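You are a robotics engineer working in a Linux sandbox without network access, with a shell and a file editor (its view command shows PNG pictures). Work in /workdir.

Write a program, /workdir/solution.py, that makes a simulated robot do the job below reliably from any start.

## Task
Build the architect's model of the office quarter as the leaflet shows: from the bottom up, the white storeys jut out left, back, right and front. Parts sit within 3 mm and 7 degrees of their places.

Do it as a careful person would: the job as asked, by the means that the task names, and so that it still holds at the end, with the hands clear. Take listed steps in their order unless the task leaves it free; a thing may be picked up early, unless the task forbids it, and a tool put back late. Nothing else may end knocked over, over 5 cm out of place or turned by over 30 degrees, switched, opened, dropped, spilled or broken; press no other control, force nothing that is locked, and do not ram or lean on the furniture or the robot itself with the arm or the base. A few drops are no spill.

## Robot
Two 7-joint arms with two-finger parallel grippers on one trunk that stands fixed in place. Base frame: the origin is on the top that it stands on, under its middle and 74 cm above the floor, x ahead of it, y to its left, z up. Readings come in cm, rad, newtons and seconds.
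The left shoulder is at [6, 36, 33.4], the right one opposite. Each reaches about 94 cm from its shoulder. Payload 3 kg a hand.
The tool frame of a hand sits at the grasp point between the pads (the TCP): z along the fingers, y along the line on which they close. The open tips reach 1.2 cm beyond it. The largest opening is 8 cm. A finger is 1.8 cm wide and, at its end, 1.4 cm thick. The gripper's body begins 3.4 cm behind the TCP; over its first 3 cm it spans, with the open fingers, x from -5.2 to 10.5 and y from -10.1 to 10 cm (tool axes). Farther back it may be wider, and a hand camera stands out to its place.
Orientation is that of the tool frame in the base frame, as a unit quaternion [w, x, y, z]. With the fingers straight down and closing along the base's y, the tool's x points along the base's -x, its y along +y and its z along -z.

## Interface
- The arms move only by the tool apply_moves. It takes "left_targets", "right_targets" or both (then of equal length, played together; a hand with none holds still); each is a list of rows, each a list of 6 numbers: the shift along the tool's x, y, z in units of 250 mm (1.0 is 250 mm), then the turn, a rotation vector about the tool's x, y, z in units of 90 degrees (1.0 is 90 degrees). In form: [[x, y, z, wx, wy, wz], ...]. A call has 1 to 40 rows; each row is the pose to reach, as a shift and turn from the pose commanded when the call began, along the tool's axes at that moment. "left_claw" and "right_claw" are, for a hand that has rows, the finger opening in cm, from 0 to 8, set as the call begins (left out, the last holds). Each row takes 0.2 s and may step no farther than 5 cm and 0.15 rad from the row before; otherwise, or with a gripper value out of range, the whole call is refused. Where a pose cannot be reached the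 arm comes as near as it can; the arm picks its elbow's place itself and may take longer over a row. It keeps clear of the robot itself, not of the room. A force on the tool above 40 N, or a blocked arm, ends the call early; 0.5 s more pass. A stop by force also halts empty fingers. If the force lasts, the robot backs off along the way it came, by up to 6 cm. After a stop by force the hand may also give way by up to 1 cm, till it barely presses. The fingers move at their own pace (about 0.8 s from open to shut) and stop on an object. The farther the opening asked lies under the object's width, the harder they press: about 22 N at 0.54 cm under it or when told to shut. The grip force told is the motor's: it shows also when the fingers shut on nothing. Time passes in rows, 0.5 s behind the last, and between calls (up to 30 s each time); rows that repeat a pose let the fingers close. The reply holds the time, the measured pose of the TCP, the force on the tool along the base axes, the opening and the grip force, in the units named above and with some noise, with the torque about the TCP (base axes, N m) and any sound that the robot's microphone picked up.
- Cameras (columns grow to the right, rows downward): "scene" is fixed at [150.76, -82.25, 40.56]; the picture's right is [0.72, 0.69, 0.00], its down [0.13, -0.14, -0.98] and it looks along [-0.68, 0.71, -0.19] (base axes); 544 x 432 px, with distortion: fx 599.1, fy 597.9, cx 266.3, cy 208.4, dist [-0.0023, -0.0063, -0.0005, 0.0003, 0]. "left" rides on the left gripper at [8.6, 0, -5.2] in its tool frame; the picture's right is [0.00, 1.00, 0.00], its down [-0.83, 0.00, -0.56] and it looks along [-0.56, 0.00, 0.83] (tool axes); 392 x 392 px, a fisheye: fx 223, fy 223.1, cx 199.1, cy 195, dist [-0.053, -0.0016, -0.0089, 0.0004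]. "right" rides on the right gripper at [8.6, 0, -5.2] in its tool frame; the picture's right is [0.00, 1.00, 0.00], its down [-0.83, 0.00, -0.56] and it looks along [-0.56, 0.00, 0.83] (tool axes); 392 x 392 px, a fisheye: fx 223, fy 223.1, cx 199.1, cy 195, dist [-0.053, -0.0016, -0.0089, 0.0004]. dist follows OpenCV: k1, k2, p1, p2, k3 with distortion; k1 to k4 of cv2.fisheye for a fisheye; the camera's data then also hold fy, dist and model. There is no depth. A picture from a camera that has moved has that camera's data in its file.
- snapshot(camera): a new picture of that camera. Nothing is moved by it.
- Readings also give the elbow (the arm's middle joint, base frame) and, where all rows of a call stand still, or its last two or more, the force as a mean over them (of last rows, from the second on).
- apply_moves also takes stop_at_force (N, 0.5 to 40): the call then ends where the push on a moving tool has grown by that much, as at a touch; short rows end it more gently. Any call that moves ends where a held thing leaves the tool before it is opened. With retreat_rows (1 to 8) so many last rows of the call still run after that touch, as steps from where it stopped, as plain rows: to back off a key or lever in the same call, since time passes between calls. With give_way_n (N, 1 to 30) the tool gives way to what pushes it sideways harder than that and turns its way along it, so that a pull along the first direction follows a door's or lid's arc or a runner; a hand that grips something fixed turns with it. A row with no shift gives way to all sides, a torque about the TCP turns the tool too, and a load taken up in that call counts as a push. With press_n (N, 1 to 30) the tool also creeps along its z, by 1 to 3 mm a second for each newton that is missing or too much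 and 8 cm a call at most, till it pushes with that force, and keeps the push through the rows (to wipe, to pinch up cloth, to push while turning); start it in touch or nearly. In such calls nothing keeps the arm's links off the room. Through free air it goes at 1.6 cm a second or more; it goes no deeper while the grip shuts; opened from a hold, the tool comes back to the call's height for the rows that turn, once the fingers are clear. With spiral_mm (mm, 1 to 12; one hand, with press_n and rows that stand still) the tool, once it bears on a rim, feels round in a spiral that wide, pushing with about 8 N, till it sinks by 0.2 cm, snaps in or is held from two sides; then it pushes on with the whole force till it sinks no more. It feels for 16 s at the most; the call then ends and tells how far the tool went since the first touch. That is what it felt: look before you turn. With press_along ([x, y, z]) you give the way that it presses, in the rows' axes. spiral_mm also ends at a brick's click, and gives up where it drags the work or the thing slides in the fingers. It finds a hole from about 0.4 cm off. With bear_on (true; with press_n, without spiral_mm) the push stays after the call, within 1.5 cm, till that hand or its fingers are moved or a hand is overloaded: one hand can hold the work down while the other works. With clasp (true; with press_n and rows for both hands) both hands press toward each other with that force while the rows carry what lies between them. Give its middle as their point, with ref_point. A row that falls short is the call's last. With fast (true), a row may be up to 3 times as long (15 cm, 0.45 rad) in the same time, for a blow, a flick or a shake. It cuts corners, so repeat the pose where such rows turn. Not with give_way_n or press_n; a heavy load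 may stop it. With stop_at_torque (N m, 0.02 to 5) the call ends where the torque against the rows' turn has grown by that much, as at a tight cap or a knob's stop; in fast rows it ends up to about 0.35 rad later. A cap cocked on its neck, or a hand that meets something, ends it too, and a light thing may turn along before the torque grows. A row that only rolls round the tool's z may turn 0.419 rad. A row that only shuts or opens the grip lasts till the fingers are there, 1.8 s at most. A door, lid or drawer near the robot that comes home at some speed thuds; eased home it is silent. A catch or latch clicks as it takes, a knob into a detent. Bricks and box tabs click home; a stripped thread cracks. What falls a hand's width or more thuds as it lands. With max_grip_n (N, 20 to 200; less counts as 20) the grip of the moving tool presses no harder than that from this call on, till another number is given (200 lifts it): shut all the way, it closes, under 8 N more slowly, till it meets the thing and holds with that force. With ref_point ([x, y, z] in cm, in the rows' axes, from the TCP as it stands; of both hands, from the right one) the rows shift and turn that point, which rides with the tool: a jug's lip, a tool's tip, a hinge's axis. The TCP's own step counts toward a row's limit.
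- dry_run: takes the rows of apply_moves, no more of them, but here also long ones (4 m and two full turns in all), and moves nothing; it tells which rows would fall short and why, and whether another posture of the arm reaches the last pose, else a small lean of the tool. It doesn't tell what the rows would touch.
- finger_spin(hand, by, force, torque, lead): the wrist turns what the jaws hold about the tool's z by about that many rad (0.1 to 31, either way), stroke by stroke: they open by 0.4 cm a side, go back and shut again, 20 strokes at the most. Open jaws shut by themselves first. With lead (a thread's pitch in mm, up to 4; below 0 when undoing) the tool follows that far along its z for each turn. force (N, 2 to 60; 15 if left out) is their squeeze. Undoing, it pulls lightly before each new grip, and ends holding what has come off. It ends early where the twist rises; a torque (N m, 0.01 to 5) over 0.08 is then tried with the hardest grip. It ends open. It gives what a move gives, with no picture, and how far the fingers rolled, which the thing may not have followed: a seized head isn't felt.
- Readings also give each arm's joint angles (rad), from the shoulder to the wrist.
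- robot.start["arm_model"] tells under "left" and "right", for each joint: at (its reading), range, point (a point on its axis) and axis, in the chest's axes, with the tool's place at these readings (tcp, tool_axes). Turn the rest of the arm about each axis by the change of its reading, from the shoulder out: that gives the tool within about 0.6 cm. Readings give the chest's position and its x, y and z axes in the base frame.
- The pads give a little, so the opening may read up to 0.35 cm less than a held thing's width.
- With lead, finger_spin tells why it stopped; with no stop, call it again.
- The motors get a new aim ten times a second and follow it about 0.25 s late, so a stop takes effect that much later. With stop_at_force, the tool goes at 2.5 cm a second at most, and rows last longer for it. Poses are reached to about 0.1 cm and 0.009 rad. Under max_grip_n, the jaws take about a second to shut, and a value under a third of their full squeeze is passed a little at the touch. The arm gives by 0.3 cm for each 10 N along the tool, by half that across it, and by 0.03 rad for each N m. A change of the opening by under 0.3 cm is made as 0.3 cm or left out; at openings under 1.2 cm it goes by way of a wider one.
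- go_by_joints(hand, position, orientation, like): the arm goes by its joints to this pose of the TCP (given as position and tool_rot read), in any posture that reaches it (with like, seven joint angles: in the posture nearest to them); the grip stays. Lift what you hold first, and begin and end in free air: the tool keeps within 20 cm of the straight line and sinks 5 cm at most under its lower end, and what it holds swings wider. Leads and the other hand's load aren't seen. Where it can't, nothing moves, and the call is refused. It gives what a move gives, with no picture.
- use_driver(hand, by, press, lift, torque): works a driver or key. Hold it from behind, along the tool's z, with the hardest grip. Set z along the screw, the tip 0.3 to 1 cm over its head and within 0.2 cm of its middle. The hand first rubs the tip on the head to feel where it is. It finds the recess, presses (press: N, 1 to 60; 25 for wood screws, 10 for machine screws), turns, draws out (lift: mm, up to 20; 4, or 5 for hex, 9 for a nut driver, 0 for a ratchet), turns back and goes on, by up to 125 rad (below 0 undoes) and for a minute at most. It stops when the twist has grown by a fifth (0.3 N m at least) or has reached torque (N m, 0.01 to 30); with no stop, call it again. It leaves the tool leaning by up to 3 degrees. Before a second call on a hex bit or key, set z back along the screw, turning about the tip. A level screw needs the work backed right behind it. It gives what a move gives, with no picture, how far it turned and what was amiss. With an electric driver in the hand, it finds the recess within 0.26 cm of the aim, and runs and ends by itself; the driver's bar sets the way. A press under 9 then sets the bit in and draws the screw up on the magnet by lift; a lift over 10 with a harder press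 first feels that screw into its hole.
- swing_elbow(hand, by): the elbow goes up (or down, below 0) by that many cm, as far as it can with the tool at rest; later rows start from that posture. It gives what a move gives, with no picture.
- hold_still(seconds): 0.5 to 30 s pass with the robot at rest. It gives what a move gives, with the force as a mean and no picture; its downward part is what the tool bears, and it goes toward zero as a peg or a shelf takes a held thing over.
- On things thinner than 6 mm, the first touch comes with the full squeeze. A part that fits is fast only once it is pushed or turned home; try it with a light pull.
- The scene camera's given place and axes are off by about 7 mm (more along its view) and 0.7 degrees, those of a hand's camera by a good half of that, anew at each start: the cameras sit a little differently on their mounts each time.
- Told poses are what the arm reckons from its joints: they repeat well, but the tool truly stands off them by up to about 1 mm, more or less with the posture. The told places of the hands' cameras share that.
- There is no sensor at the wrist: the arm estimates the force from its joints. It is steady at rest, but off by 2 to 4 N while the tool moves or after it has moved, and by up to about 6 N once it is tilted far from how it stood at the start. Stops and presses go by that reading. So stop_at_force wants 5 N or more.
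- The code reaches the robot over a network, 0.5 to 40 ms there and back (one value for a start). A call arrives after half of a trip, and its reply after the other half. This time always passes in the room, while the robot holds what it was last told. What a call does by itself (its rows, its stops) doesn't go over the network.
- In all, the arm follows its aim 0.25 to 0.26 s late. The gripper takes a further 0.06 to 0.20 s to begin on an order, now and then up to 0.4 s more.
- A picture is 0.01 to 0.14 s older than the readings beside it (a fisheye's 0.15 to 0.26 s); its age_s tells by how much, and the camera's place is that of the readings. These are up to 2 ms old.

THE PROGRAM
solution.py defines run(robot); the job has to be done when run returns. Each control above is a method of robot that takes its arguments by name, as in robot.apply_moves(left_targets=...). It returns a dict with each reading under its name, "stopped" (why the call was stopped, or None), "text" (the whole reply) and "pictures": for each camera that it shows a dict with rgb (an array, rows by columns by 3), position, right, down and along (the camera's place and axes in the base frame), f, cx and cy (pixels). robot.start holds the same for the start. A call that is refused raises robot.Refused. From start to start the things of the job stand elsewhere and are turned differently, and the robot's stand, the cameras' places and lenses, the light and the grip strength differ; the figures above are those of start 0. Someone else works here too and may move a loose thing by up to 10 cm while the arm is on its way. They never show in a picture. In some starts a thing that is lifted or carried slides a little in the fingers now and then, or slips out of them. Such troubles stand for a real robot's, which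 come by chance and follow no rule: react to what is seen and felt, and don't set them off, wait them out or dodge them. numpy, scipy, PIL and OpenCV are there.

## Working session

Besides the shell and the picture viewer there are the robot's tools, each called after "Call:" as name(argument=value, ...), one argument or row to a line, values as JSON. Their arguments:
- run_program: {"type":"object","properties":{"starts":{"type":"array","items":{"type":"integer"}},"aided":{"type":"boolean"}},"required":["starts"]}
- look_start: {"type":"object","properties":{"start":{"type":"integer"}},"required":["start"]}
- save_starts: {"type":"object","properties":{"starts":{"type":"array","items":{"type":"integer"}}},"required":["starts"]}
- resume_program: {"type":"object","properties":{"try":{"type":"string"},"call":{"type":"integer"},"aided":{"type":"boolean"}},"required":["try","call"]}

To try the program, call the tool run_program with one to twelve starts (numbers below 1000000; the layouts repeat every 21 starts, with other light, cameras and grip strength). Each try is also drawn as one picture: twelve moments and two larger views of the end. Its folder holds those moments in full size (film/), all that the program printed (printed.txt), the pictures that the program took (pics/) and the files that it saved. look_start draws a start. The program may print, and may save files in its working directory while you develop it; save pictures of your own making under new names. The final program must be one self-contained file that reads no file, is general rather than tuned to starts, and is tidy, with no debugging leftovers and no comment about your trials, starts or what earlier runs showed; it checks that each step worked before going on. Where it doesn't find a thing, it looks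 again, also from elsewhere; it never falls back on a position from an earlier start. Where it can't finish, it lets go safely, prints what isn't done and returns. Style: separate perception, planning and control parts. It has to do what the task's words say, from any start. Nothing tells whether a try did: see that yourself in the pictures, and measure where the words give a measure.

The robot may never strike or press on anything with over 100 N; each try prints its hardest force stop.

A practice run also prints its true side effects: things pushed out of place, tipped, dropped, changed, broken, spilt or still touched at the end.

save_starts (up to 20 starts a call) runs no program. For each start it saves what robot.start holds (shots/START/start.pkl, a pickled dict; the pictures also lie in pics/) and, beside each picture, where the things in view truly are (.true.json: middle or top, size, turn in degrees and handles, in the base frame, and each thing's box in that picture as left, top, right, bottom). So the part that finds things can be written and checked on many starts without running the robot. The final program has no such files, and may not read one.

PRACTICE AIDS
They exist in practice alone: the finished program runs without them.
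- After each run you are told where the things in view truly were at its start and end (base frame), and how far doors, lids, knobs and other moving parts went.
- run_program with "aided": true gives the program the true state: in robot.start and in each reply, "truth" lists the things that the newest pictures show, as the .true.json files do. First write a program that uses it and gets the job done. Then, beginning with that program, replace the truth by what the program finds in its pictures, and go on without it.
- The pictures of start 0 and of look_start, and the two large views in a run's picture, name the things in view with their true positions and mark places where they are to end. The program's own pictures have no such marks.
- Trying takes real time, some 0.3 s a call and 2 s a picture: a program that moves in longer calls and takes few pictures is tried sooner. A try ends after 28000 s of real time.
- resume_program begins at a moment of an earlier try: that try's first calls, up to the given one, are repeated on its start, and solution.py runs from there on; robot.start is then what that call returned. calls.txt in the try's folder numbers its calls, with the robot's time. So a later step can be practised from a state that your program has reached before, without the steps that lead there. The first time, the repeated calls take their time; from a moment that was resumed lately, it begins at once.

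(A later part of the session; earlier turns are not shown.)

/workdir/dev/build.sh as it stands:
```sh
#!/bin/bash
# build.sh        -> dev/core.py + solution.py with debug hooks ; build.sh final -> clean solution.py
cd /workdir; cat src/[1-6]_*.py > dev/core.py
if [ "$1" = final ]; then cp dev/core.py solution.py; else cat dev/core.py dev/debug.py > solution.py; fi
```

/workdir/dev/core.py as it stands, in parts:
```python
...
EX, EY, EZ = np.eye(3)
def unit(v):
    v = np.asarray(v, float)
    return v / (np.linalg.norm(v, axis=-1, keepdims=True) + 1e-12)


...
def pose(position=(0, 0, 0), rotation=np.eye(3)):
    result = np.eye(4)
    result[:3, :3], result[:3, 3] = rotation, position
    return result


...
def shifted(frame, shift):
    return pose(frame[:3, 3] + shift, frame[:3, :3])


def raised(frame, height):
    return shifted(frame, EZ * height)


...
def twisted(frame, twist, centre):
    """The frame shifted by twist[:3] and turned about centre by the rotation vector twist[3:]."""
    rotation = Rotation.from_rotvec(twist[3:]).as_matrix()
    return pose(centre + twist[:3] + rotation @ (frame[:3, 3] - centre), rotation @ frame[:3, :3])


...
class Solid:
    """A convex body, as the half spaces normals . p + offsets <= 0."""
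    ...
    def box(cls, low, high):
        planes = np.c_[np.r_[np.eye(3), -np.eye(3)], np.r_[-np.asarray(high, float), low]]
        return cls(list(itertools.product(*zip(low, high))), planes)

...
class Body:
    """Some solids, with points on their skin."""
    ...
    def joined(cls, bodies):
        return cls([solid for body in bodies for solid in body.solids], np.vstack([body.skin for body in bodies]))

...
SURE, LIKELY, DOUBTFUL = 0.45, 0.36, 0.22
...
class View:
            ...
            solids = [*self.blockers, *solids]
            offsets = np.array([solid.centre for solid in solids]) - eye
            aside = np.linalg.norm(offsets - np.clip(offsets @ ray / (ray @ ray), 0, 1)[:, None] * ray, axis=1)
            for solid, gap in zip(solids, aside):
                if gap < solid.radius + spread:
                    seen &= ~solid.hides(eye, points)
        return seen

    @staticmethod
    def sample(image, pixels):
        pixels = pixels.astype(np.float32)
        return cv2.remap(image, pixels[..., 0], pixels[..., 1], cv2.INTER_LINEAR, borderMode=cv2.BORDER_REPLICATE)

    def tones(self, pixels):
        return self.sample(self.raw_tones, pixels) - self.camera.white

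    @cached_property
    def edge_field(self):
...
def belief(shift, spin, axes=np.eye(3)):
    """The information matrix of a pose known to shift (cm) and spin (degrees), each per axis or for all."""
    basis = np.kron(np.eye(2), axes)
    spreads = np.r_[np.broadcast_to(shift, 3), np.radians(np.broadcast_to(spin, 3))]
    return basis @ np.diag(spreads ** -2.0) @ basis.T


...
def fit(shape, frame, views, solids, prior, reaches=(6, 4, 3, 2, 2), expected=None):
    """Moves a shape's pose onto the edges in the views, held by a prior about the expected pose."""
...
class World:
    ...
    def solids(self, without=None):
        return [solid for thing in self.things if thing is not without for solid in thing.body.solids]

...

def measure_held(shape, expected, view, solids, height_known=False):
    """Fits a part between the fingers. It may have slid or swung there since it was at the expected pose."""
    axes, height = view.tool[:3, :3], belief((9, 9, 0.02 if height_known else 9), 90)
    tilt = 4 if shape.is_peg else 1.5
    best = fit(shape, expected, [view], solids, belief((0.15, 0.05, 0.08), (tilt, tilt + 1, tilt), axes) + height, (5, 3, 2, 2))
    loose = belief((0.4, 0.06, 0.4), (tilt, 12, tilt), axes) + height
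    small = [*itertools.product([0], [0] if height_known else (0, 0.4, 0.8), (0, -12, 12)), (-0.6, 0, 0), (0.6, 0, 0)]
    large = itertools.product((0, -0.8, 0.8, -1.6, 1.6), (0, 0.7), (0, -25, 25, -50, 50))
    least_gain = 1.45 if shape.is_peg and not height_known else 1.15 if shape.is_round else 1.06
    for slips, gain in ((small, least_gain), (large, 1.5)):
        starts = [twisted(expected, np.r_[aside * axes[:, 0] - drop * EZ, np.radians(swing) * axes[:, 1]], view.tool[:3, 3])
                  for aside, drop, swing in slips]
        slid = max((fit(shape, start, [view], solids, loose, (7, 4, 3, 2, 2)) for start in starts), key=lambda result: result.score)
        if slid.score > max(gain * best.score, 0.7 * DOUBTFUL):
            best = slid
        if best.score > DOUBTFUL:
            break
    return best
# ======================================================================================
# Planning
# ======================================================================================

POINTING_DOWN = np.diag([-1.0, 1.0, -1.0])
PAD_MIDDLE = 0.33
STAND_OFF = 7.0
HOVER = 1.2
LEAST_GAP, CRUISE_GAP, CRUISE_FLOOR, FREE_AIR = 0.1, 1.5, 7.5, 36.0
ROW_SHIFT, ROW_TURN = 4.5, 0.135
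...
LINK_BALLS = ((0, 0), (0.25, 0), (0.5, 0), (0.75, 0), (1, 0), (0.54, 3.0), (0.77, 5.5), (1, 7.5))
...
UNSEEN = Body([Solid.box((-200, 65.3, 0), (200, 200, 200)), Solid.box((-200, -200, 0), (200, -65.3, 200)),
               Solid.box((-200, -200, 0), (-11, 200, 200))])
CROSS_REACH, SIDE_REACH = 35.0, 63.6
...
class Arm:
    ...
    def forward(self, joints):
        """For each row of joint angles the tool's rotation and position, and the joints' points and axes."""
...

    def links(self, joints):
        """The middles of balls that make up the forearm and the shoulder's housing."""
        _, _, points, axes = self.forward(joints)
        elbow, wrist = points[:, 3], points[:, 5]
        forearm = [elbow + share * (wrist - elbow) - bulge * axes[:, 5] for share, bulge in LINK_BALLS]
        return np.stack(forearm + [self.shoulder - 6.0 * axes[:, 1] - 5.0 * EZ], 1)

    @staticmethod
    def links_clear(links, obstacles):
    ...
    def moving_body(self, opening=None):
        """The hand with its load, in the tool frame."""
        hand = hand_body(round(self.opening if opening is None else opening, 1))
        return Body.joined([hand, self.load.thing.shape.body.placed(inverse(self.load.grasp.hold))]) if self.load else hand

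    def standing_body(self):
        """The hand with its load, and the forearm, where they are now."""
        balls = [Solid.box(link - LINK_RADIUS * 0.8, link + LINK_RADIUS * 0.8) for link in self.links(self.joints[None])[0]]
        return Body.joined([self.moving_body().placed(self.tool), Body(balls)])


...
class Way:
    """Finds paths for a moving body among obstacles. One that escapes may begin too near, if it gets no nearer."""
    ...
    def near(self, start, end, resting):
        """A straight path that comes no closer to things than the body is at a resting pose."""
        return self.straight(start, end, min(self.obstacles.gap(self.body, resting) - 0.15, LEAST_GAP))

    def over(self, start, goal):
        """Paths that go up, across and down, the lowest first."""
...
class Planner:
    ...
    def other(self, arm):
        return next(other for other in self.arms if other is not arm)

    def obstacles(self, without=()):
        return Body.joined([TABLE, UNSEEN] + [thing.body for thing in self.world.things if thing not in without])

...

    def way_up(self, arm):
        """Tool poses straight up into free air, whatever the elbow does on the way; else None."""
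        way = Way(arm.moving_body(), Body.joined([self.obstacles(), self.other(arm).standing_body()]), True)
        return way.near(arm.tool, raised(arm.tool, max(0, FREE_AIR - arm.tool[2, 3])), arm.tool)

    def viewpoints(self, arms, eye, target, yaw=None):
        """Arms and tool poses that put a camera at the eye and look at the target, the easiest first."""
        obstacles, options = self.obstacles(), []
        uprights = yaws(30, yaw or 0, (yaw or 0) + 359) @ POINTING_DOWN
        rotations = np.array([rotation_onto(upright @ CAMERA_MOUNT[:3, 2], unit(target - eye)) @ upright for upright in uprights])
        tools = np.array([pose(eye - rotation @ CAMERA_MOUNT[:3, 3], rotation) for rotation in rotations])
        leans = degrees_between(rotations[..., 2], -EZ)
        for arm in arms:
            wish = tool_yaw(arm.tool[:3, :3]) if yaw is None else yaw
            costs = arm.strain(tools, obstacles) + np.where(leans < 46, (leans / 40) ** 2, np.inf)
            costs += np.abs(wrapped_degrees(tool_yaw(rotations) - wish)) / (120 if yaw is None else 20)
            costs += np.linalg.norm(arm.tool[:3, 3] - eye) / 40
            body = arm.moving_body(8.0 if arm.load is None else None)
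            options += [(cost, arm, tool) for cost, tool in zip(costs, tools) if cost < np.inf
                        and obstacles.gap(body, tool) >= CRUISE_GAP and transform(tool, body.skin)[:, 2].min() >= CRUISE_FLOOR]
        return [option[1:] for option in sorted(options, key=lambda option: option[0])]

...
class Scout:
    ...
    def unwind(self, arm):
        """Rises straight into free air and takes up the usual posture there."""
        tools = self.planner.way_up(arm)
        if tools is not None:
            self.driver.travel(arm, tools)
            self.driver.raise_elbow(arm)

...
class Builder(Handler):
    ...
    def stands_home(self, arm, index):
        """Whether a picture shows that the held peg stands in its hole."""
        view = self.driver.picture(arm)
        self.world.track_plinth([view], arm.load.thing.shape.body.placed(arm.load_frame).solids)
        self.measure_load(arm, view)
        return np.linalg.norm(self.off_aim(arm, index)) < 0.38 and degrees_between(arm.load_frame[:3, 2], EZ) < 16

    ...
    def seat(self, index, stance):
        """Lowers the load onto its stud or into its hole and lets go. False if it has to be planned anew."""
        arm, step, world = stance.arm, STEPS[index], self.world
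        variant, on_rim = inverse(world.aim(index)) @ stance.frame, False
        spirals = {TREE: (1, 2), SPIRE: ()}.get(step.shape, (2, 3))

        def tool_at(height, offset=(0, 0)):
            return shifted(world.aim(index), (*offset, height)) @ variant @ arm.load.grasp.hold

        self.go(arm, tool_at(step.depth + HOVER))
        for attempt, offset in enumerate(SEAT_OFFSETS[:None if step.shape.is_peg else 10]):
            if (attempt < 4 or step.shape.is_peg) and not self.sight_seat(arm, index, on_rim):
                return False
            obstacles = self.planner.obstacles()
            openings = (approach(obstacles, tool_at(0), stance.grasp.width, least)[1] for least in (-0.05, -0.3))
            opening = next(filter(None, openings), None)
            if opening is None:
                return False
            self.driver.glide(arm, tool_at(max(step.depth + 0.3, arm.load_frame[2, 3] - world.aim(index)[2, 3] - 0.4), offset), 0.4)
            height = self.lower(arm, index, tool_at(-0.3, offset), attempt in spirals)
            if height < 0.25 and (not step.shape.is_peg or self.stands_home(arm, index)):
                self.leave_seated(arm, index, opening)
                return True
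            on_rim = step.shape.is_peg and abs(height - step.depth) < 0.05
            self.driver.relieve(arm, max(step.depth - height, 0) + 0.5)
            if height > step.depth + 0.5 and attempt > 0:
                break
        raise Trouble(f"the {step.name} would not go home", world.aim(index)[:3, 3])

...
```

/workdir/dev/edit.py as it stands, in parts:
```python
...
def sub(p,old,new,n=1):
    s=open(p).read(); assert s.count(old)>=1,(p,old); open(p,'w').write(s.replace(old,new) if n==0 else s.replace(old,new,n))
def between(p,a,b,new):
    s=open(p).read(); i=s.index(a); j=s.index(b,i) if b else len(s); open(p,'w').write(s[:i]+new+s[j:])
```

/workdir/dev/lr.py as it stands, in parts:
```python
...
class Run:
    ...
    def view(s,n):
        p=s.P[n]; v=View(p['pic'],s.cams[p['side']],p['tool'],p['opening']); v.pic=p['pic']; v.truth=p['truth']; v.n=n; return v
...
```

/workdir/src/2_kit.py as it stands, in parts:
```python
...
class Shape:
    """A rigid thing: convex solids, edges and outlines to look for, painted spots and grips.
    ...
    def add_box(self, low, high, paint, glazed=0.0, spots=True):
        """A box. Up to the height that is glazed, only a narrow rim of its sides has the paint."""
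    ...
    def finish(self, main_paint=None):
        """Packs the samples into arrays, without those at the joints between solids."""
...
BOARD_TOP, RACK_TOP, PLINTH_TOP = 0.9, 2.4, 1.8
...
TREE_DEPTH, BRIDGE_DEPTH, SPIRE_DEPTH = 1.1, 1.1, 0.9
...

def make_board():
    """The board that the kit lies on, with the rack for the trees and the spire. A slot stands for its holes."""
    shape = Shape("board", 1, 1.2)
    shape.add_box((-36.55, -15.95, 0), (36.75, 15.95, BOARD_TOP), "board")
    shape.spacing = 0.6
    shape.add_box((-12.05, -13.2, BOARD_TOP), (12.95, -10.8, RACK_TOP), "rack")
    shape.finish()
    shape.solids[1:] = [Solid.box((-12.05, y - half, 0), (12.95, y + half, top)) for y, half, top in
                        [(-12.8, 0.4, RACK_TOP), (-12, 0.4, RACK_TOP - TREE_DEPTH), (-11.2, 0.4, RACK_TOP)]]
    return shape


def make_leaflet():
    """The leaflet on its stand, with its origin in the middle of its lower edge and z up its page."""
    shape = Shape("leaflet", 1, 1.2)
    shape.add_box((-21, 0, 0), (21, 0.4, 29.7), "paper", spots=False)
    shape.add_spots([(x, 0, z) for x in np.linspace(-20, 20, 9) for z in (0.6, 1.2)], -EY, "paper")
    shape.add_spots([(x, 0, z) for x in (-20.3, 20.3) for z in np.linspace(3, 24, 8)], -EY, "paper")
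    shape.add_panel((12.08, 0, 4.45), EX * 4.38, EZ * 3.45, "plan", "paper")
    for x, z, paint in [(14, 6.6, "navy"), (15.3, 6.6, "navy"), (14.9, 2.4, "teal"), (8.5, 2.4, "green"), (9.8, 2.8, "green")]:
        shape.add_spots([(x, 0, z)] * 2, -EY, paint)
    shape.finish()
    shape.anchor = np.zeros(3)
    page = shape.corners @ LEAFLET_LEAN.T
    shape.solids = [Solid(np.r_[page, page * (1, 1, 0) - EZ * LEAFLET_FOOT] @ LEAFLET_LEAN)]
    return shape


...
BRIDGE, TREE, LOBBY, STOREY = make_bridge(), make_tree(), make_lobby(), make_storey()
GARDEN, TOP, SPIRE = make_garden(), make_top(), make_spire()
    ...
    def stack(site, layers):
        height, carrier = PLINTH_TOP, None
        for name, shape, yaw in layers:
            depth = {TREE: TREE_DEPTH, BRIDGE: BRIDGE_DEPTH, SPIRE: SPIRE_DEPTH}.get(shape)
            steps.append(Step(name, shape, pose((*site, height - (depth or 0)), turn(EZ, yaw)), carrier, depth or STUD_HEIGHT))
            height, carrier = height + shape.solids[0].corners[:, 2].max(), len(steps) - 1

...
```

```bash
cd /workdir/dev; cat t_held.py; cat lr.py; cat debug.py; cat edit.py; ls ../runs | tr '\n' ' '
```

```text
from lr import *
import sys
from multiprocessing import Pool
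def one(d):
    r=Run(d); out=[]
    for n,p in enumerate(r.P):
        q=p['arms'][p['side']]
        if not q['load'] or not set(p['caller'])&{'sight_seat','put_down','stands_home'} and p['caller'][-1]!='hand_over': continue
        shape=SH[q['load'][0]]; expected=q['tool']@inverse(q['load'][1]); view=r.view(n); solids=r.world(n).solids()
        T=[t for t in p['truth'] or [] if shape.name in t['name']]
        c=transform(expected,shape.centre); t=min(T,key=lambda t:np.linalg.norm(c-t['centre']),default=None)
        if t is None or np.linalg.norm(c-t['centre'])>3: continue
        axes=view.tool[:3,:3]; tilt=4 if shape.is_peg else 1.5
        best=fit(shape,expected,[view],solids,belief((0.15,0.05,0.08),(tilt,tilt+1,tilt),axes),(5,3,2,2))
        loose=belief((0.4,0.06,0.4),(tilt,12,tilt),axes)
        res=[best]
        for slips in ([*itertools.product([0],(0,0.4,0.8),(0,-12,12)),(-0.6,0,0),(0.6,0,0)],itertools.product((0,-0.8,0.8,-1.6,1.6),(0,0.7),(0,-25,25,-50,50))):
            if len(res)==2 and best.score>0.3: res.append(best); break
            starts=[twisted(expected,np.r_[a*axes[:,0]-dr*EZ,np.radians(s)*axes[:,1]],view.tool[:3,3]) for a,dr,s in slips]
            res.append(max((fit(shape,s,[view],solids,loose,(7,4,3,2,2)) for s in starts),key=lambda x:x.score))
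        err=lambda f:(np.linalg.norm(transform(f,shape.centre)-t['centre']),abs(degrees_between(f[:3,2],EZ)-t['tilt']))
        sight=degrees_between(view.eye-transform(expected,shape.centre),expected[:3,2])
        out.append(dict(run=d[-11:],n=n,shape=shape.name,caller=p['caller'][-1],first='take' in r.P[n-1]['caller'],sight=sight,w=q['load'][2],exp=err(expected),score=[x.score for x in res],err=[err(x.frame) for x in res],seen=[x.seen for x in res],
             move=[twist_between(expected,x.frame,shape.centre) for x in res],axes=axes))
    return out
if __name__=='__main__':
    O=sum(Pool(2).map(one,sorted(glob.glob('/workdir/runs/01[125]_*')),1),[]); pickle.dump(O,open('/tmp/held.pkl','wb')); print(len(O))
from data import *
SH={s.name:s for s in KIT}
class R: pass
def arms_of(s=0):
    r=R(); r.start=pickle.load(open(f'/workdir/shots/{s}/start.pkl','rb')); return Driver(r).arms
class Run:
    def __init__(s,d,cal=-1):
        s.d=d if d[0]=='/' else '/workdir/runs/'+d; s.P=[pickle.load(open(f,'rb')) for f in sorted(glob.glob(s.d+'/v*.pkl'))]
        s.cams={'left':Camera(),'right':Camera()}
        for p in s.P:
            s.cams[p['side']].correction=p['correction']; s.cams[p['side']].white=p['white']
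            for k,(c,w) in p.get('cams',{}).items(): s.cams[k].correction,s.cams[k].white=c,w
    def view(s,n):
        p=s.P[n]; v=View(p['pic'],s.cams[p['side']],p['tool'],p['opening']); v.pic=p['pic']; v.truth=p['truth']; v.n=n; return v
    def world(s,n):
        w=s.P[n]['world']; W=World()
        W.board,W.leaflet,W.plinth=Thing(BOARD,w['board']),Thing(LEAFLET,w['leaflet']),Thing(PLINTH,w['plinth'])
        W.loose=[Thing(SH[a],f,sc) for a,f,sc in w['loose']]; W.seated={i:Thing(STEPS[i].shape,f) for i,f in w['seated'].items()}
        return W
    def planner(s,n):
        W=s.world(n); arms=arms_of()
        for a in arms:
            q=s.P[n]['arms'][a.side]; a.tool,a.joints,a.opening=q['tool'],q['joints'],q['opening']; a.camera=s.cams[a.side]
            if q['load']: a.load=Load(Thing(SH[q['load'][0]],a.tool@inverse(q['load'][1])),Grasp(SH[q['load'][0]],*q['load'][1:]))
        return W,arms,Planner(W,arms)
    def show(s,ns,k=2,box=None,cols=3,wn=None):
        ims=[]
        for n in ns:
            W=s.world(wn if wn is not None else min(n+1,len(s.P)-1)); it=[(t.shape,t.frame) for t in W.loose+list(W.seated.values())+[W.plinth]]
            for q in s.P[n]['arms'].values():
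                if q['load']: it.append((SH[q['load'][0]],q['tool']@inverse(q['load'][1])))
            im=overlay(s.view(n),it,k,box); cv2.putText(im,str(n),(3,14),0,.5,(255,255,255)); ims.append(im)
        vis.sheet(ims,cols)


# ---------------- DEBUG ----------------
import pickle, time, traceback, sys
np.set_printoptions(precision=2, suppress=True, linewidth=200)
DBG = dict(n=0, calls=0, truth=None, t0=time.time(), log=None, builder=None)
def log(*a):
    DBG['log'].write('[%d c%d p%d] ' % (time.time() - DBG['t0'], DBG['calls'], DBG['n']) + ' '.join(str(x) for x in a) + '\n'); DBG['log'].flush()
def fs(f):
    return '%s lean %.1f yaw %.1f' % (f[:3, 3], degrees_between(f[:3, 2], EZ), heading(f[:3, 0]))
def vs_truth(shape, frame):
    T = [t for t in DBG['truth'] or [] if shape.name in t['name']]
    if not T: return ''
    c = transform(frame, shape.centre); t = min(T, key=lambda t: np.linalg.norm(c - t['centre']))
    d = c - t['centre']
    if np.linalg.norm(d) > 3: return 'truth far'
    per = 360 / (shape.symmetry or 1e9)
    return 'truth d %s tilt %s/%.1f dyaw %.1f' % (d, t['tilt'], degrees_between(frame[:3, 2], EZ), (heading(frame[:3, 0]) - t['yaw'] + per / 2) % per - per / 2)
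class Spy:
    def __init__(s, r): s.r = r; s.start = r.start; s.Refused = r.Refused
    def __getattr__(s, k):
        def f(**kw):
            DBG['calls'] += 1
            if DBG['calls'] > 800 or time.time() - DBG['t0'] > 6300: raise RuntimeError('debug limit')
            rep = getattr(s.r, k)(**kw)
            if k == 'snapshot':
                DBG['truth'] = rep.get('truth'); DBG['pic'] = rep['pictures'][kw['camera']]
            else:
                DBG['reply'] = rep
                if rep.get('stopped'): log('   stopped:', rep['stopped'][:60], '..', rep['stopped'][-90:])
            return rep
        return f
def wrap(cls, name, after=None, before=None):
    old = getattr(cls, name) if cls else globals()[name]
    def new(*a, **k):
        if before: before(*a, **k)
        t = time.process_time(); r = old(*a, **k)
        if after: after(r, time.process_time() - t, *a, **k)
        return r
    if cls: setattr(cls, name, new)
    else: globals()[name] = new
def world_state(w):
    return dict(board=w.board and w.board.frame, leaflet=w.leaflet and w.leaflet.frame, plinth=w.plinth and w.plinth.frame,
                loose=[(t.shape.name, t.frame, t.score) for t in w.loose], seated={i: t.frame for i, t in w.seated.items()})
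def _pic(v, dt, drv, arm):
    b = DBG['builder']; v.number = DBG['n']
    pickle.dump(dict(pic=DBG['pic'], truth=DBG['truth'], side=arm.side, tool=arm.tool, opening=arm.opening, joints=arm.joints, correction=arm.camera.correction, white=arm.camera.white, cams={a.side: (a.camera.correction, a.camera.white) for a in b.arms},
                     world=world_state(b.world), caller=[f.name for f in traceback.extract_stack()[-12:-2] if f.name != 'new'], call=DBG['calls'],
                     arms={a.side: dict(tool=a.tool, joints=a.joints, opening=a.opening, load=a.load and (a.load.thing.shape.name, a.load.grasp.hold, a.load.grasp.width)) for a in b.arms}),
                open('v%03d.pkl' % DBG['n'], 'wb'))
    DBG['n'] += 1
wrap(Driver, 'picture', _pic)
wrap(None, 'scan', lambda r, dt, shape, *a: log('scan', shape.name, '%.2f' % r.score, fs(r.frame), '%.1fs' % dt))
wrap(World, 'calibrate', lambda r, dt, w, v: log('calibrated', fs(w.plinth.frame), [twist_between(np.eye(4), a.camera.correction) * (1, 1, 1, 57, 57, 57) for a in DBG['builder'].arms]))
wrap(World, 'track_layout', lambda r, dt, w, v: log('layout', fs(w.board.frame), fs(w.leaflet.frame)))
wrap(Search, 'find', lambda r, dt, s, shape, n: log('find', shape.name, '%.1fs' % dt, *['\n      %.2f %s %s' % (x.score, fs(x.frame), vs_truth(shape, x.frame)) for x in r]))
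wrap(Builder, 'look_closer', lambda r, dt, b, shape, f, n: f and n and log('look_closer', *['\n      %.2f %s %s' % (x.score, fs(x.frame), vs_truth(shape, x.frame)) for x in b.world.loose if x.shape is shape]))
def ss(s):
    t = s.frame @ s.grasp.hold
    return '%s c%.1f tcp %s lean %.0f yaw %.0f w%.1f o%s hold %s' % (s.arm.side, s.cost, t[:3, 3], degrees_between(t[:3, 2], -EZ), tool_yaw(t[:3, :3]), s.grasp.width, s.opening, s.grasp.hold[:3, 3])
def _plan(p, dt, *a, **k):
    if p is None: return log('PLAN none %.1fs' % dt)
    log('PLAN %s cost %.1f seats %s %.1fs\n      pick %s\n      drop %s' % (p.thing.shape.name, p.cost, p.seats, dt, ss(p.pick), ss(p.drop)), *['\n      meet ' + ss(s) for s in p.meeting or ()])
wrap(Planner, 'plan_step', _plan, lambda p, i: log('==== step', i, STEPS[i].name))
wrap(Planner, 'plan_set_down', _plan)
wrap(Planner, 'plan_rescue', lambda r, dt, p, t: (r or dt > 1.5) and log('RESCUE', t.shape.name, bool(r), '%.1fs' % dt))
wrap(Planner, 'route', lambda r, dt, p, arm, goal, *a: (r is None or dt > 2) and log('route', arm.side, r and len(r), '%.1fs' % dt, goal[:3, 3]))
def _track(r, dt, w, thing, views, *a):
    log('  track', thing.shape.name, 'score %.2f (was %.2f) seen %.0f' % (r.score, thing.score, r.seen), 'moved', twist_between(thing.frame, r.frame, thing.shape.centre) * (1, 1, 1, 57, 57, 57), vs_truth(thing.shape, r.frame))
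wrap(World, 'track', _track)
def _fit(r, dt, shape, *a, **k):
    if shape is PLINTH: DBG['plinth'] = r
wrap(None, 'fit', _fit)
wrap(World, 'track_plinth', lambda r, dt, w, *a: log('  plinth', r, '%.2f seen %.0f' % (DBG['plinth'].score, DBG['plinth'].seen), fs(w.plinth.frame)))
def _held(r, dt, shape, expected, view, *a):
    t = twist_between(expected, r.frame, shape.centre); R = view.tool[:3, :3]
    log('  held', shape.name, 'score %.2f' % r.score, 'moved(tool)', t[:3] @ R, t[3:] @ R * 57, vs_truth(shape, r.frame))
wrap(None, 'measure_held', _held)
wrap(Builder, 'check_offered', lambda r, dt, b, thing, st, views: log('  offered', twist_between(b.planner.other(st.arm).load_frame, thing.frame, thing.shape.centre) * (1, 1, 1, 57, 57, 57), vs_truth(thing.shape, thing.frame)))
wrap(Driver, 'close_on', lambda r, dt, d, arm, w: log('  closed', r, arm.opening, arm.squeeze))
def _feel(r, dt, d, arm, goal, *a):
    rep = DBG['reply']
    log('  feel', r, 'left to go', goal[:3, 3] - arm.tool[:3, 3], 'F', np.array(rep[arm.side + '_ft_force']), arm.load and ('load ' + fs(arm.load_frame)) or '')
wrap(Driver, 'feel', _feel)
wrap(Builder, 'lower', lambda r, dt, b, arm, i, g, f: log('  lower %.2f' % r, 'spiral' * f))
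wrap(Builder, 'stands_home', lambda r, dt, b, arm, i: log('  stands_home', r, b.off_aim(arm, i), '%.1f' % degrees_between(arm.load_frame[:3, 2], EZ)))
wrap(Driver, 'relieve', lambda r, dt, d, arm, *a: log('  relieved', a, 'F %.1f' % arm.bearing))
wrap(Builder, 'unwind', before=lambda b, arm: log('UNWIND', arm.side, arm.tool[:3, 3], arm.joints))
wrap(Driver, 'raise_elbow', lambda r, dt, d, arm: log('  elbow', arm.side, arm.joints))
wrap(Builder, 'inspect', before=lambda b, i: log('INSPECT', STEPS[i].name))
wrap(Builder, 'check_model', before=lambda b: log('==== check_model'))
wrap(Builder, 'confirm', lambda r, dt, b, i, v, m: log('  confirm', STEPS[i].name, r, np.array(b.world.misfit(i, b.world.seated[i].frame))))
wrap(Builder, 'recover', before=lambda b, t: log('TROUBLE', t, t.spot))
wrap(Builder, '__init__', lambda r, dt, b, robot: DBG.update(builder=b))
_run = run
def run(robot):
    DBG['log'] = open('log.txt', 'w'); DBG['t0'] = time.time()
    try:
        _run(Spy(robot))
    except Exception:
        log(traceback.format_exc()); print(traceback.format_exc()[-600:])
    log('end'); print('%.0f s, %d calls, %d pictures' % (time.time() - DBG['t0'], DBG['calls'], DBG['n']))
K='/workdir/src/2_kit.py'; P='/workdir/src/4_planning.py'; J='/workdir/src/6_job.py'; V='/workdir/src/3_perception.py'; C='/workdir/src/5_control.py'; G='/workdir/src/1_geometry.py'; D='/workdir/dev/debug.py'
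def sub(p,old,new,n=1):
    s=open(p).read(); assert s.count(old)>=1,(p,old); open(p,'w').write(s.replace(old,new) if n==0 else s.replace(old,new,n))
def between(p,a,b,new):
    s=open(p).read(); i=s.index(a); j=s.index(b,i) if b else len(s); open(p,'w').write(s[:i]+new+s[j:])
002_start1 003_start0 005_start0 006_start19 007_start39 008_start0 008_start10 008_start15 008_start16 008_start7 008_start8 009_start0 009_start1 009_start10 010_start0 010_start1 010_start2 010_start5 011_start0 011_start1 011_start10 011_start11 011_start2 011_start3 011_start4 011_start5 011_start6 011_start7 011_start8 011_start9 012_start12 012_start13 012_start14 012_start15 012_start16 012_start17 012_start18 012_start19 012_start20 012_start3 012_start5 012_start9 013_start13 014_start13 015_start21 015_start25 015_start27 015_start28 015_start29 015_start30 015_start31 015_start35 015_start36 015_start37 015_start38 015_start39 016_start37 
```

```bash
cd /workdir; sed -n 160,348p src/3_perception.py
```

```text
def outline_samples(shape, eye):
    """Samples along the outlines of a shape's rounded solids, as seen from an eye in its frame."""
    rows = []
    for corners, paint, weight in shape.outlines:
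        middle = corners.mean(0)
        ahead = unit(middle - eye)
        basis = rotation_onto(EZ, ahead)
        local = (corners - eye) @ basis
        flat = (local[:, :2] / local[:, 2:] * np.linalg.norm(middle - eye)).astype(np.float32)
        loop = cv2.convexHull(flat, returnPoints=False)[:, 0]
        loop = np.r_[loop, loop[0]]
        arc = np.r_[0, np.cumsum(np.linalg.norm(np.diff(flat[loop], axis=0), axis=1))]
        count = max(6, int(arc[-1] / shape.spacing))
        at = (np.arange(count) + 0.5) * arc[-1] / count
        points, before, after = (np.stack([np.interp((at + step) % arc[-1], arc, corners[loop, axis])
                                           for axis in range(3)], 1) for step in (0, -0.06, 0.06))
        tangents = unit(after - before)
        inward = unit(np.cross(tangents, points - eye))
        inward *= 2 * np.sum(inward * (middle - points), 1, keepdims=True)
        free = ~shape.buried(points - 0.06 * unit(inward), 0.0)
        paints = np.tile([paint, UNKNOWN_PAINT], (count, 1))
        rows.append([column[free] for column in
                     (points, tangents, np.stack([inward, inward], 1), paints, np.full(count, weight))])
    return rows


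def edge_samples(shape, eye):
    """Points, tangents, face vectors, paints and weights of the edges that face an eye in the shape's frame.

    Edges count less where they are foreshortened, crowded by the next one or alike on both sides.
    """
    facing = np.einsum("nfk,nk->nf", shape.edge_normals, eye - shape.edge_points) > 0
    paints = np.where(facing, shape.edge_paints, UNKNOWN_PAINT)
    shown = facing.any(1)
    rows = [[column[shown] for column in
             (shape.edge_points, shape.edge_tangents, shape.edge_across, paints, shape.edge_weights)]]
    columns = [np.concatenate(column) for column in zip(*rows, *outline_samples(shape, eye))]
    lifted = columns[0] + 0.05 * unit(eye - columns[0])
    clear = ~np.any([solid.hides(eye, lifted) for solid in shape.solids], axis=0)
    points, tangents, across, paints, weights = (column[clear] for column in columns)
    scale = FOCAL_LENGTH / np.linalg.norm(points - eye, axis=1)
    aside = np.cross(tangents, unit(points - eye))
    widths = np.abs(np.einsum("nfk,nk->nf", across, unit(aside))) * scale[:, None]
    weights = weights * np.clip(np.linalg.norm(aside, axis=1) * scale * shape.spacing / 2.5, 0, 1)
    weights *= np.clip(np.where(paints != UNKNOWN_PAINT, widths, 9).min(1) / 2 - 0.4, 0.15, 1)
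    weights *= np.where(paints[:, 0] == paints[:, 1], 0.3, 1)
    return points, tangents, across, paints, weights


def spot_weights(shape, eye):
    """How squarely each painted spot faces an eye in the shape's frame."""
    facing = np.sum(shape.spot_normals * unit(eye - shape.spot_points), 1).clip(0)
    return facing * ~np.any([solid.hides(eye, shape.spot_points) for solid in shape.solids], axis=0)


# Edge samples matched in a picture: pixels per cm across the edge, how far off the edge was found
# (pixels), how clear it was (0 to 1) and how much the sample counts.
Matches = namedtuple("Matches", "points gradients offsets clarity weights")


def match_edges(shape, frame, view, solids, reach):
    """Looks across each visible edge of the shape, up to reach pixels, for the picture's edge."""
    points, tangents, across, paints, weights = edge_samples(shape, transform(inverse(frame), view.eye))
    points = transform(frame, points)
    seen = view.sees(points, solids) if len(points) else np.zeros(0, bool)
    if seen.sum() < 3:
        return None
    points, paints, weights = points[seen], paints[seen], weights[seen]
    tangents, across = tangents[seen] @ frame[:3, :3].T, across[seen] @ frame[:3, :3].T
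    pixels = view.project(points)
    jacobian = (view.project(points[:, None] + 0.01 * np.eye(3)) - pixels[:, None]) / 0.01
    run = unit(np.einsum("nk,nkp->np", tangents, jacobian))
    normal = run[:, ::-1] * [1, -1]
    gradients = np.einsum("nkp,np->nk", jacobian, normal)
    widths = np.einsum("nfk,nk->nf", across, gradients)
    known = paints != UNKNOWN_PAINT

    steps = np.arange(-reach - 2, reach + 3)
    line = pixels[:, None] + steps[:, None] * normal[:, None]
    profile = sum(view.sample(view.rgb, line + shift * run[:, None]) for shift in (-1.0, 0.0, 1.0)) / 3
    slope = np.linalg.norm(profile[:, 2:] - profile[:, :-2], axis=2)
    contrast = slope / (0.03 * profile[:, 1:-1].sum(2) + 5)
    before, here, after = slope[:, :-2], slope[:, 1:-1], slope[:, 2:]
    clarity = (contrast ** 2 / (contrast ** 2 + 1))[:, 1:-1] * ((here >= before) & (here > after))
    tones = view.tones(line)
    for face in range(2):
        beside = np.where((widths[:, face] > 0)[:, None, None], tones[:, 4:], tones[:, :-4])
        beyond = np.where((widths[:, face] > 0)[:, None, None], tones[:, :-4], tones[:, 4:])
        inner, outer = (paint_match(side, paints[:, face, None]) for side in (beside, beyond))
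        agreement = (0.15 + 0.85 * np.sqrt(inner)) * np.clip(1 + inner - outer, 0.3, 1)
        clarity = clarity * np.where(known[:, face, None], agreement, 1) ** (1 / known.sum(1))[:, None]
    best = np.argmax(clarity * np.exp(-0.5 * (steps[2:-2] / (0.6 * reach)) ** 2), axis=1)
    rows = np.arange(len(best))
    before, here, after = before[rows, best], here[rows, best], after[rows, best]
    offsets = steps[2:-2][best] + np.clip(0.5 * (after - before) / (2 * here - before - after + 1e-6), -0.5, 0.5)
    return Matches(points, gradients, offsets, clarity[rows, best], weights)


def twist_rows(matches, centre):
    return np.c_[matches.gradients, np.cross(matches.points - centre, matches.gradients)]


def robust_weights(matches, residuals, scale):
    return matches.weights * matches.clarity / (1 + (residuals / scale) ** 2) ** 2 / (2 * scale) ** 2


def belief(shift, spin, axes=np.eye(3)):
    """The information matrix of a pose known to shift (cm) and spin (degrees), each per axis or for all."""
    basis = np.kron(np.eye(2), axes)
    spreads = np.r_[np.broadcast_to(shift, 3), np.radians(np.broadcast_to(spin, 3))]
    return basis @ np.diag(spreads ** -2.0) @ basis.T


Fit = namedtuple("Fit", "frame score edges colour seen information")


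def judge(shape, frame, views, solids):
    """How much of the shape's edges and paints the views show at this pose, and how much they could."""
    found = possible = painted = spots = 0.0
    for view in views:
        matches = match_edges(shape, frame, view, solids, 2)
        if matches is None:
            continue
        found += np.sum(matches.weights * matches.clarity * np.exp(-0.5 * (matches.offsets / 0.9) ** 2))
        possible += matches.weights.sum()
        points = transform(frame, shape.spot_points)
        facing = spot_weights(shape, transform(inverse(frame), view.eye)) * view.sees(points, solids)
        painted += facing @ paint_match(view.tones(view.project(points)[None])[0], shape.spot_paints) ** 0.5
        spots += facing.sum()
    edges, colour = found / (possible + 2), (painted + 0.3) / (spots + 0.5)
    return Fit(frame, edges * np.sqrt(colour), edges, colour, possible, None)


def fit(shape, frame, views, solids, prior, reaches=(6, 4, 3, 2, 2), expected=None):
    """Moves a shape's pose onto the edges in the views, held by a prior about the expected pose."""
    expected = frame if expected is None else expected
    information = prior
    for reach in reaches:
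        found = [m for m in (match_edges(shape, frame, view, solids, reach) for view in views) if m is not None]
        if not found:
            break
        matches = Matches(*(np.concatenate(column) for column in zip(*found)))
        centre = transform(frame, shape.centre)
        rows, pull = twist_rows(matches, centre), twist_between(frame, expected, shape.centre)
        twist = np.zeros(6)
        for scale in np.geomspace(reach, reach / 3.5, 4):
            weighted = rows.T * robust_weights(matches, matches.offsets - rows @ twist, scale)
            information = weighted @ rows + prior
            twist = np.linalg.solve(information, weighted @ matches.offsets + prior @ pull)
        frame = twisted(frame, twist, centre)
    return judge(shape, frame, views, solids)._replace(information=information)


def calibrate(plinth, views, solids):
    """Finds each camera's seat on its mount, and the plinth's pose, from views of the plinth.

    Each view may stand off by a little on its own, as the arm's told poses do.
    """
    cameras = list(dict.fromkeys(view.camera for view in views))
    size = 6 + 6 * len(cameras) + 3 * len(views)
    prior = np.diag(np.r_[np.diag(belief((5, 5, 0.1), (0.1, 0.1, 10))),
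                          np.tile(np.diag(belief(0.4, 0.5)), len(cameras)), np.full(3 * len(views), 0.04 ** -2)])
    total = np.zeros(size)
    for reach in (9, 7, 5, 3, 2, 2):
        found = []
        for index, view in enumerate(views):
            matches = match_edges(PLINTH, shifted(plinth, total[size - 3 * (index + 1):][:3]), view, solids, reach)
            if matches is None:
                continue
            rows = np.zeros((len(matches.points), size))
            rows[:, :6] = twist_rows(matches, plinth[:3, 3])
            first = 6 + 6 * cameras.index(view.camera)
            rows[:, first:first + 6] = -twist_rows(matches, view.eye) @ np.kron(np.eye(2), view.frame[:3, :3])
            rows[:, size - 3 * (index + 1):][:, :3] = matches.gradients
            found.append((*matches, rows))
        *columns, rows = (np.concatenate(column) for column in zip(*found))
        matches, step = Matches(*columns), np.zeros(size)
        for scale in np.geomspace(reach, reach / 3.5, 4):
            weighted = rows.T * robust_weights(matches, matches.offsets - rows @ step, scale)
            step = np.linalg.solve(weighted @ rows + prior, weighted @ matches.offsets - prior @ total)
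        total += step
        plinth = twisted(plinth, step[:6], plinth[:3, 3])
        for index, camera in enumerate(cameras):
            camera.correction = camera.correction @ twisted(np.eye(4), step[6 + 6 * index:][:6], np.zeros(3))
    return plinth
```

```bash
cd /workdir/dev; cat > /tmp/e.py <<'EOF'
from edit import *
# 1. arm model
sub(P,'''Solid.box((-200, -200, 0), (-11, 200, 200))])''','''Solid.box((-200, -200, 0), (-14.5, 200, 200))])''')
between(P,'    def links(self, joints):','    @staticmethod\n    def links_clear','''    def links(self, joints):
        """The middles of balls that make up the elbow and the forearm."""
        _, _, points, axes = self.forward(joints)
        elbow, wrist = points[:, 3], points[:, 5]
        forearm = [elbow + share * (wrist - elbow) - bulge * axes[:, 5] for share, bulge in LINK_BALLS]
        return np.stack(forearm + [points[:, 2]], 1)

''')
between(P,'    def way_up(self, arm):','    def viewpoints','''    def way_up(self, arm):
        """Tool poses into free air well away from the shoulder, whatever the elbow does on the way; else None."""
        way = Way(arm.moving_body(), Body.joined([self.obstacles(), self.other(arm).standing_body()]), True)
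        outward = (arm.tool[:3, 3] - arm.shoulder) * (1, 1, 0)
        above = raised(arm.tool, max(0, FREE_AIR - arm.tool[2, 3]))
        further = shifted(above, unit(outward) * max(0, FREE_REACH - np.linalg.norm(outward)))
        return next(itertools.chain(way.over(arm.tool, further), [way.near(arm.tool, above, arm.tool)]))

''')
sub(P,'LEAST_GAP, CRUISE_GAP, CRUISE_FLOOR, FREE_AIR = 0.1, 1.5, 7.5, 36.0','LEAST_GAP, CRUISE_GAP, CRUISE_FLOOR = 0.1, 1.5, 7.5\nFREE_AIR, FREE_REACH = 36.0, 52.0')
sub(J,'"""Rises straight into free air and takes up the usual posture there."""','"""Rises into free air and takes up the usual posture there."""')
# 2. held
between(V,'def measure_held',None,'''def measure_held(shape, expected, view, solids, height_known=False):
    """Fits a part between the fingers. It may have slid or swung there since it was at the expected pose.

    The larger a slip, the better it has to explain the picture; more so for the spire, which mirrors its surroundings.
    """
    axes, height = view.tool[:3, :3], belief((9, 9, 0.02 if height_known else 9), 90)
    tilt = 4 if shape.is_peg else 1.5
    best = fit(shape, expected, [view], solids, belief((0.15, 0.05, 0.08), (tilt, tilt + 1, tilt), axes) + height, (5, 3, 2, 2))
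    drops = [0] if height_known else (0, 0.4, 0.8)
    slides = [*itertools.product([0], drops, [0]), (-0.6, 0, 0), (0.6, 0, 0)]
    swings = itertools.product([0], drops, (-12, 12))
    large = itertools.product((0, -0.8, 0.8, -1.6, 1.6), (0, 0.7), (0, -25, 25, -50, 50))
    least = best.score * (1.35 if shape is SPIRE else 1)
    for slips, spin, gain in ((slides, 5, 1.25), (swings, 12, 1.45), (large, 12, 1.5)):
        if slips is large and best.score > DOUBTFUL:
            break
        prior = belief((0.4, 0.06, 0.4), (tilt, spin, tilt), axes) + height
        starts = [twisted(expected, np.r_[aside * axes[:, 0] - drop * EZ, np.radians(swing) * axes[:, 1]], view.tool[:3, 3])
                  for aside, drop, swing in slips]
        slid = max((fit(shape, start, [view], solids, prior, (7, 4, 3, 2, 2)) for start in starts), key=lambda result: result.score)
        if slid.score > max(gain * least, 1.15 * best.score, 0.7 * DOUBTFUL):
            best = slid
    return best
''')
sub(J,'if height < 0.25 and (not step.shape.is_peg or self.stands_home(arm, index)):','if height < 0.25 and (step.shape is not TREE or self.stands_home(arm, index)):')
sub(J,'"""Whether a picture shows that the held peg stands in its hole."""','"""Whether a picture shows that the held tree stands in its hole."""')
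# 3. board
between(K,'def make_board():','def make_leaflet','''def make_board():
    """The board that the kit lies on, with the rack for the trees and the spire. To the hands its holes are one slot."""
    shape = Shape("board", 1, 1.2)
    shape.add_box((-37, -16, 0), (37, 16, BOARD_TOP), "board")
    shape.spacing = 0.6
    shape.add_box((-12.5, -13.2, BOARD_TOP), (12.5, -10.8, RACK_TOP), "rack")
    shape.finish()
    shape.solids[1:] = [Solid.box((-12.5, y - 0.4, 0), (12.5, y + 0.4, top)) for y, top in
                        [(-12.8, RACK_TOP), (-12, RACK_TOP - TREE_DEPTH), (-11.2, RACK_TOP)]]
    return shape


''')
EOF
PYTHONPATH=. python3 /tmp/e.py; cd ..; bash dev/build.sh; sed -n 1,175p src/2_kit.py
```

```text
# ======================================================================================
# The kit: shapes of the parts and the leaflet's steps
# ======================================================================================

# Paints as (brightness, warmth, greenness) against the plinth's grey, see colour_tones().
PAINTS = {
    "grey": (0.0, 0.0, 0.0), "river": (-0.29, -0.31, 0.07), "lawn": (-0.31, 0.09, 0.275),
    "plot": (-0.26, -0.02, 0.0), "clay": (-0.29, 0.175, -0.05), "sand": (-0.2, 0.06, 0.03),
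    "hole": (-1.8, 0.1, 0.0), "walnut": (-1.2, 0.2, -0.02), "board": (-0.35, 0.15, 0.026),
    "rack": (-0.7, 0.25, 0.02), "paper": (-0.25, 0.075, 0.0), "white": (-0.05, -0.045, 0.002),
    "glass": (-1.0, -0.13, 0.02), "slate": (-1.05, -0.055, -0.034), "lit": (-0.8, 0.3, 0.1),
    "orange": (-0.9, 0.45, -0.11), "pane": (-0.6, 0.1, 0.0), "navy": (-0.95, -0.35, -0.09),
    "cream": (-0.35, 0.085, 0.046), "teal": (-0.8, -0.28, 0.31), "red": (-1.1, 0.46, -0.4),
    "green": (-0.85, 0.07, 0.39), "leaf": (-0.95, 0.04, 0.51), "yellow": (-0.65, 0.49, 0.33),
    "bark": (-1.0, 0.25, 0.0), "steel": (-0.4, 0.0, -0.01),
    "mirror": (-0.5, 0.05, 0.005), "plan": (-0.8, 0.08, 0.06), "cell": (-1.1, -0.48, -0.11), "wire": (-0.35, -0.18, -0.04),
}
PAINT_INDEX = {name: index for index, name in enumerate(PAINTS)}
UNKNOWN_PAINT = -1

# A place to pinch a part. For a round part closing is None: any direction across its axis.
# The pads' middles may stay short of the point by each of the setbacks. A grip that is not firm
# only serves to take the part to a roomier spot.
Grip = namedtuple("Grip", "point closing width cost setbacks firm", defaults=[True])


class Shape:
    """A rigid thing: convex solids, edges and outlines to look for, painted spots and grips.

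    Each edge sample holds, for the two faces that meet there, the normal, the paint and a vector
    across the face to its next feature.
    """

    def __init__(self, name, symmetry=1, spacing=0.4):
        self.name, self.symmetry, self.spacing = name, symmetry, spacing
        self.solids, self.outlines, self.grips, self.skin_rows = [], [], [], []
        self.edge_rows, self.spot_rows = [], []

    @property
    def is_round(self):
        return self.symmetry == 0

    @property
    def is_peg(self):
        return self.is_round and bool(np.ptp(self.corners[:, 2]) > np.ptp(self.corners[:, 0]))

    def along(self, start, end, margin=0.25):
        length = np.linalg.norm(np.subtract(end, start))
        count = max(1, int(round((length - 2 * margin) / self.spacing)))
        steps = (margin + (np.arange(count) + 0.5) / count * (length - 2 * margin)) / length
        return np.asarray(start) + steps[:, None] * np.subtract(end, start)

    def add_edge(self, points, tangent, normals, across, paints, weight=1.0):
        paints = [PAINT_INDEX[paint] for paint in paints]
        self.edge_rows += [(point, tangent, normals, across, paints, weight) for point in points]

    def add_spots(self, points, normal, paint):
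        self.spot_rows += [(point, normal, PAINT_INDEX[paint]) for point in points]

    def add_box(self, low, high, paint, glazed=0.0, spots=True):
        """A box. Up to the height that is glazed, only a narrow rim of its sides has the paint."""
        low, high = np.array(low, float), np.array(high, float)
        self.solids.append(Solid.box(low, high))
        size, axes = high - low, np.eye(3)
        for (a, b), side_a, side_b in itertools.product([(0, 1), (0, 2), (1, 2)], (-1, 1), (-1, 1)):
            run = 3 - a - b
            start = low.copy()
            start[a], start[b] = (low, high)[side_a > 0][a], (low, high)[side_b > 0][b]
            for point in self.along(start, start + axes[run] * size[run], min(0.25, size[run] / 4)):
                rim = 0.28 if glazed and point[2] <= glazed else np.inf
                across = [-side_b * axes[b] * min(rim, size[b]), -side_a * axes[a] * min(rim if b < 2 else np.inf, size[a])]
                self.add_edge([point], axes[run], [side_a * axes[a], side_b * axes[b]], across, [paint, paint])
        for axis, side in itertools.product(range(3 if spots else 0), (-1, 1)):
            shares = [(np.arange(n) + 0.5) / n for n in np.clip(np.round(size / 1.1), 1, 6)]
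            shares[axis] = [float(side > 0)]
            points = low + size * list(itertools.product(*shares))
            self.add_spots(points[(axis == 2) | (points[:, 2] > glazed)], side * axes[axis], paint)

    def add_round(self, profile, paint, weight=1.0, sides=32):
        """A convex body of revolution about z, from (radius, height) pairs."""
        self.solids.append(Solid.lathe(profile))
        self.outlines.append((Solid.lathe(profile, sides).corners, PAINT_INDEX[paint], weight))
        closed = [(0, profile[0][1])] + list(profile) + [(0, profile[-1][1])]
        for (r0, z0), (r1, z1) in zip(closed, closed[1:]):
            self.skin_rows += [(r0, 0, z) for z in np.arange(z0, z1, 0.5)]
            radius = (r0 + r1) / 2 if z0 != z1 else 0.7 * max(r0, r1)
            count = int(round(2 * np.pi * radius * np.hypot(r1 - r0, z1 - z0) / 0.35))
            for angle in np.arange(min(count, 20)) * 2 * np.pi / max(1, min(count, 20)):
                out = np.array([np.cos(angle), np.sin(angle), 0])
                self.add_spots([out * radius + EZ * (z0 + z1) / 2], unit(out * (z1 - z0) + EZ * (r0 - r1)), paint)

    def ring(self, centre, radius):
        count = max(8, int(round(2 * np.pi * radius / self.spacing)))
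        for angle in np.arange(count) * 2 * np.pi / count:
            out = np.array([np.cos(angle), np.sin(angle), 0])
            yield np.asarray(centre) + radius * out, out, np.cross(EZ, out)

    def add_rim(self, radius, height, top, side):
        """The sharp edge between a round body's top and its side."""
        for point, out, tangent in self.ring((0, 0, height), radius):
            self.add_edge([point], tangent, [EZ, out], [-0.6 * radius * out, -0.6 * EZ], [top, side], 0.7)

    def add_disc(self, centre, radius, paint, ground, normal=EZ):
        for point, out, tangent in self.ring(centre, radius):
            self.add_edge([point], tangent, [normal, normal], [-2 * radius * out, out], [paint, ground])

    def add_panel(self, centre, half_a, half_b, paint, ground, ends=True):
        """A painted rectangle that faces along half_a x half_b."""
        centre, half_a, half_b = (np.array(v, float) for v in (centre, half_a, half_b))
        normal = unit(np.cross(half_a, half_b))
        for run, out in [(half_a, half_b), (half_a, -half_b), (half_b, half_a), (half_b, -half_a)][:4 if ends else 2]:
            points = self.along(centre + out - run, centre + out + run, min(0.25, np.linalg.norm(run) / 2))
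            self.add_edge(points, unit(run), [normal, normal], [-2 * out, unit(out)], [paint, ground])

    def add_windows(self, middle, half, height, rows, paint, wall):
        """Rows of windows round the four sides of a box, up to a height."""
        pitch = (height - 0.16) / rows
        for row, out in itertools.product(range(rows), (EX, EY, -EX, -EY)):
            centre = middle + out * (*half, 0) + EZ * (0.08 + (row + 0.475) * pitch)
            self.add_panel(centre, np.cross(EZ, out) * (half[0] - 0.19, half[1] - 0.19, 0), EZ * 0.285 * pitch, paint, wall)

    def add_stud(self, centre, half, paint, weight=0.5):
        """A chamfered stud; half is its radius, or its half length and half width."""
        layers = [(0, 0), (0, STUD_HEIGHT - 0.18), (0.18, STUD_HEIGHT)]
        if np.isscalar(half):
            corners = Solid.lathe([(half - inset, z) for inset, z in layers]).corners
        else:
            corners = np.array([(sx * (half[0] - inset), sy * (half[1] - inset), z)
                                for inset, z in layers for sx in (-1, 1) for sy in (-1, 1)])
        self.solids.append(Solid(corners + centre))
        self.outlines.append((corners + centre, PAINT_INDEX[paint], weight))

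    def add_socket(self, half, paint):
        if np.isscalar(half):
            self.add_disc((0, 0, 0), half, paint, paint, -EZ)
        else:
            self.add_panel((0, 0, 0), EY * half[1], EX * half[0], paint, paint)

    def buried(self, points, depth):
        return np.any([solid.distance(points) < -depth for solid in self.solids], axis=0)

    def finish(self, main_paint=None):
        """Packs the samples into arrays, without those at the joints between solids."""
        columns = [np.array(column) for column in zip(*self.edge_rows)] or \
            [np.zeros((0,) + size, kind) for size, kind in
             [((3,), float), ((3,), float), ((2, 3), float), ((2, 3), float), ((2,), int), ((), float)]]
        points, _, normals, across = columns[:4]
        joint = np.zeros(len(points), bool)
        for face in range(2):
            joint |= self.buried(points + 0.05 * normals[:, face] + 0.05 * unit(across[:, face]), 0.01)
        self.edge_points, self.edge_tangents, self.edge_normals, self.edge_across, self.edge_paints, \
            self.edge_weights = (column[~joint] for column in columns)
        points, normals, paints = (np.array(column) for column in zip(*self.spot_rows))
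        free = ~self.buried(points + 0.05 * normals, 0.0)
        self.spot_points, self.spot_normals, self.spot_paints = points[free], normals[free], paints[free]
        self.corners = np.vstack([solid.corners for solid in self.solids])
        self.centre = (self.corners.min(0) + self.corners.max(0)) / 2
        self.radius = np.linalg.norm(self.corners - self.centre, axis=1).max()
        self.anchor = self.solids[0].centre
        self.main_paint = PAINT_INDEX.get(main_paint, np.bincount(self.spot_paints).argmax())
        self.skin = np.vstack([self.corners, self.edge_points[::2], *self.skin_rows])
        return self

    @cached_property
    def body(self):
        return Body(self.solids, self.skin)

    @cached_property
    def symmetries(self):
        """The turns about its own z that leave the shape as it is."""
        return np.array([pose(rotation=rotation) for rotation in yaws(360 / (self.symmetry or 24))])


STUD_HEIGHT = 0.7
STUD, LONG_STUD = (0.75, 0.75), (2.5, 0.75)
```

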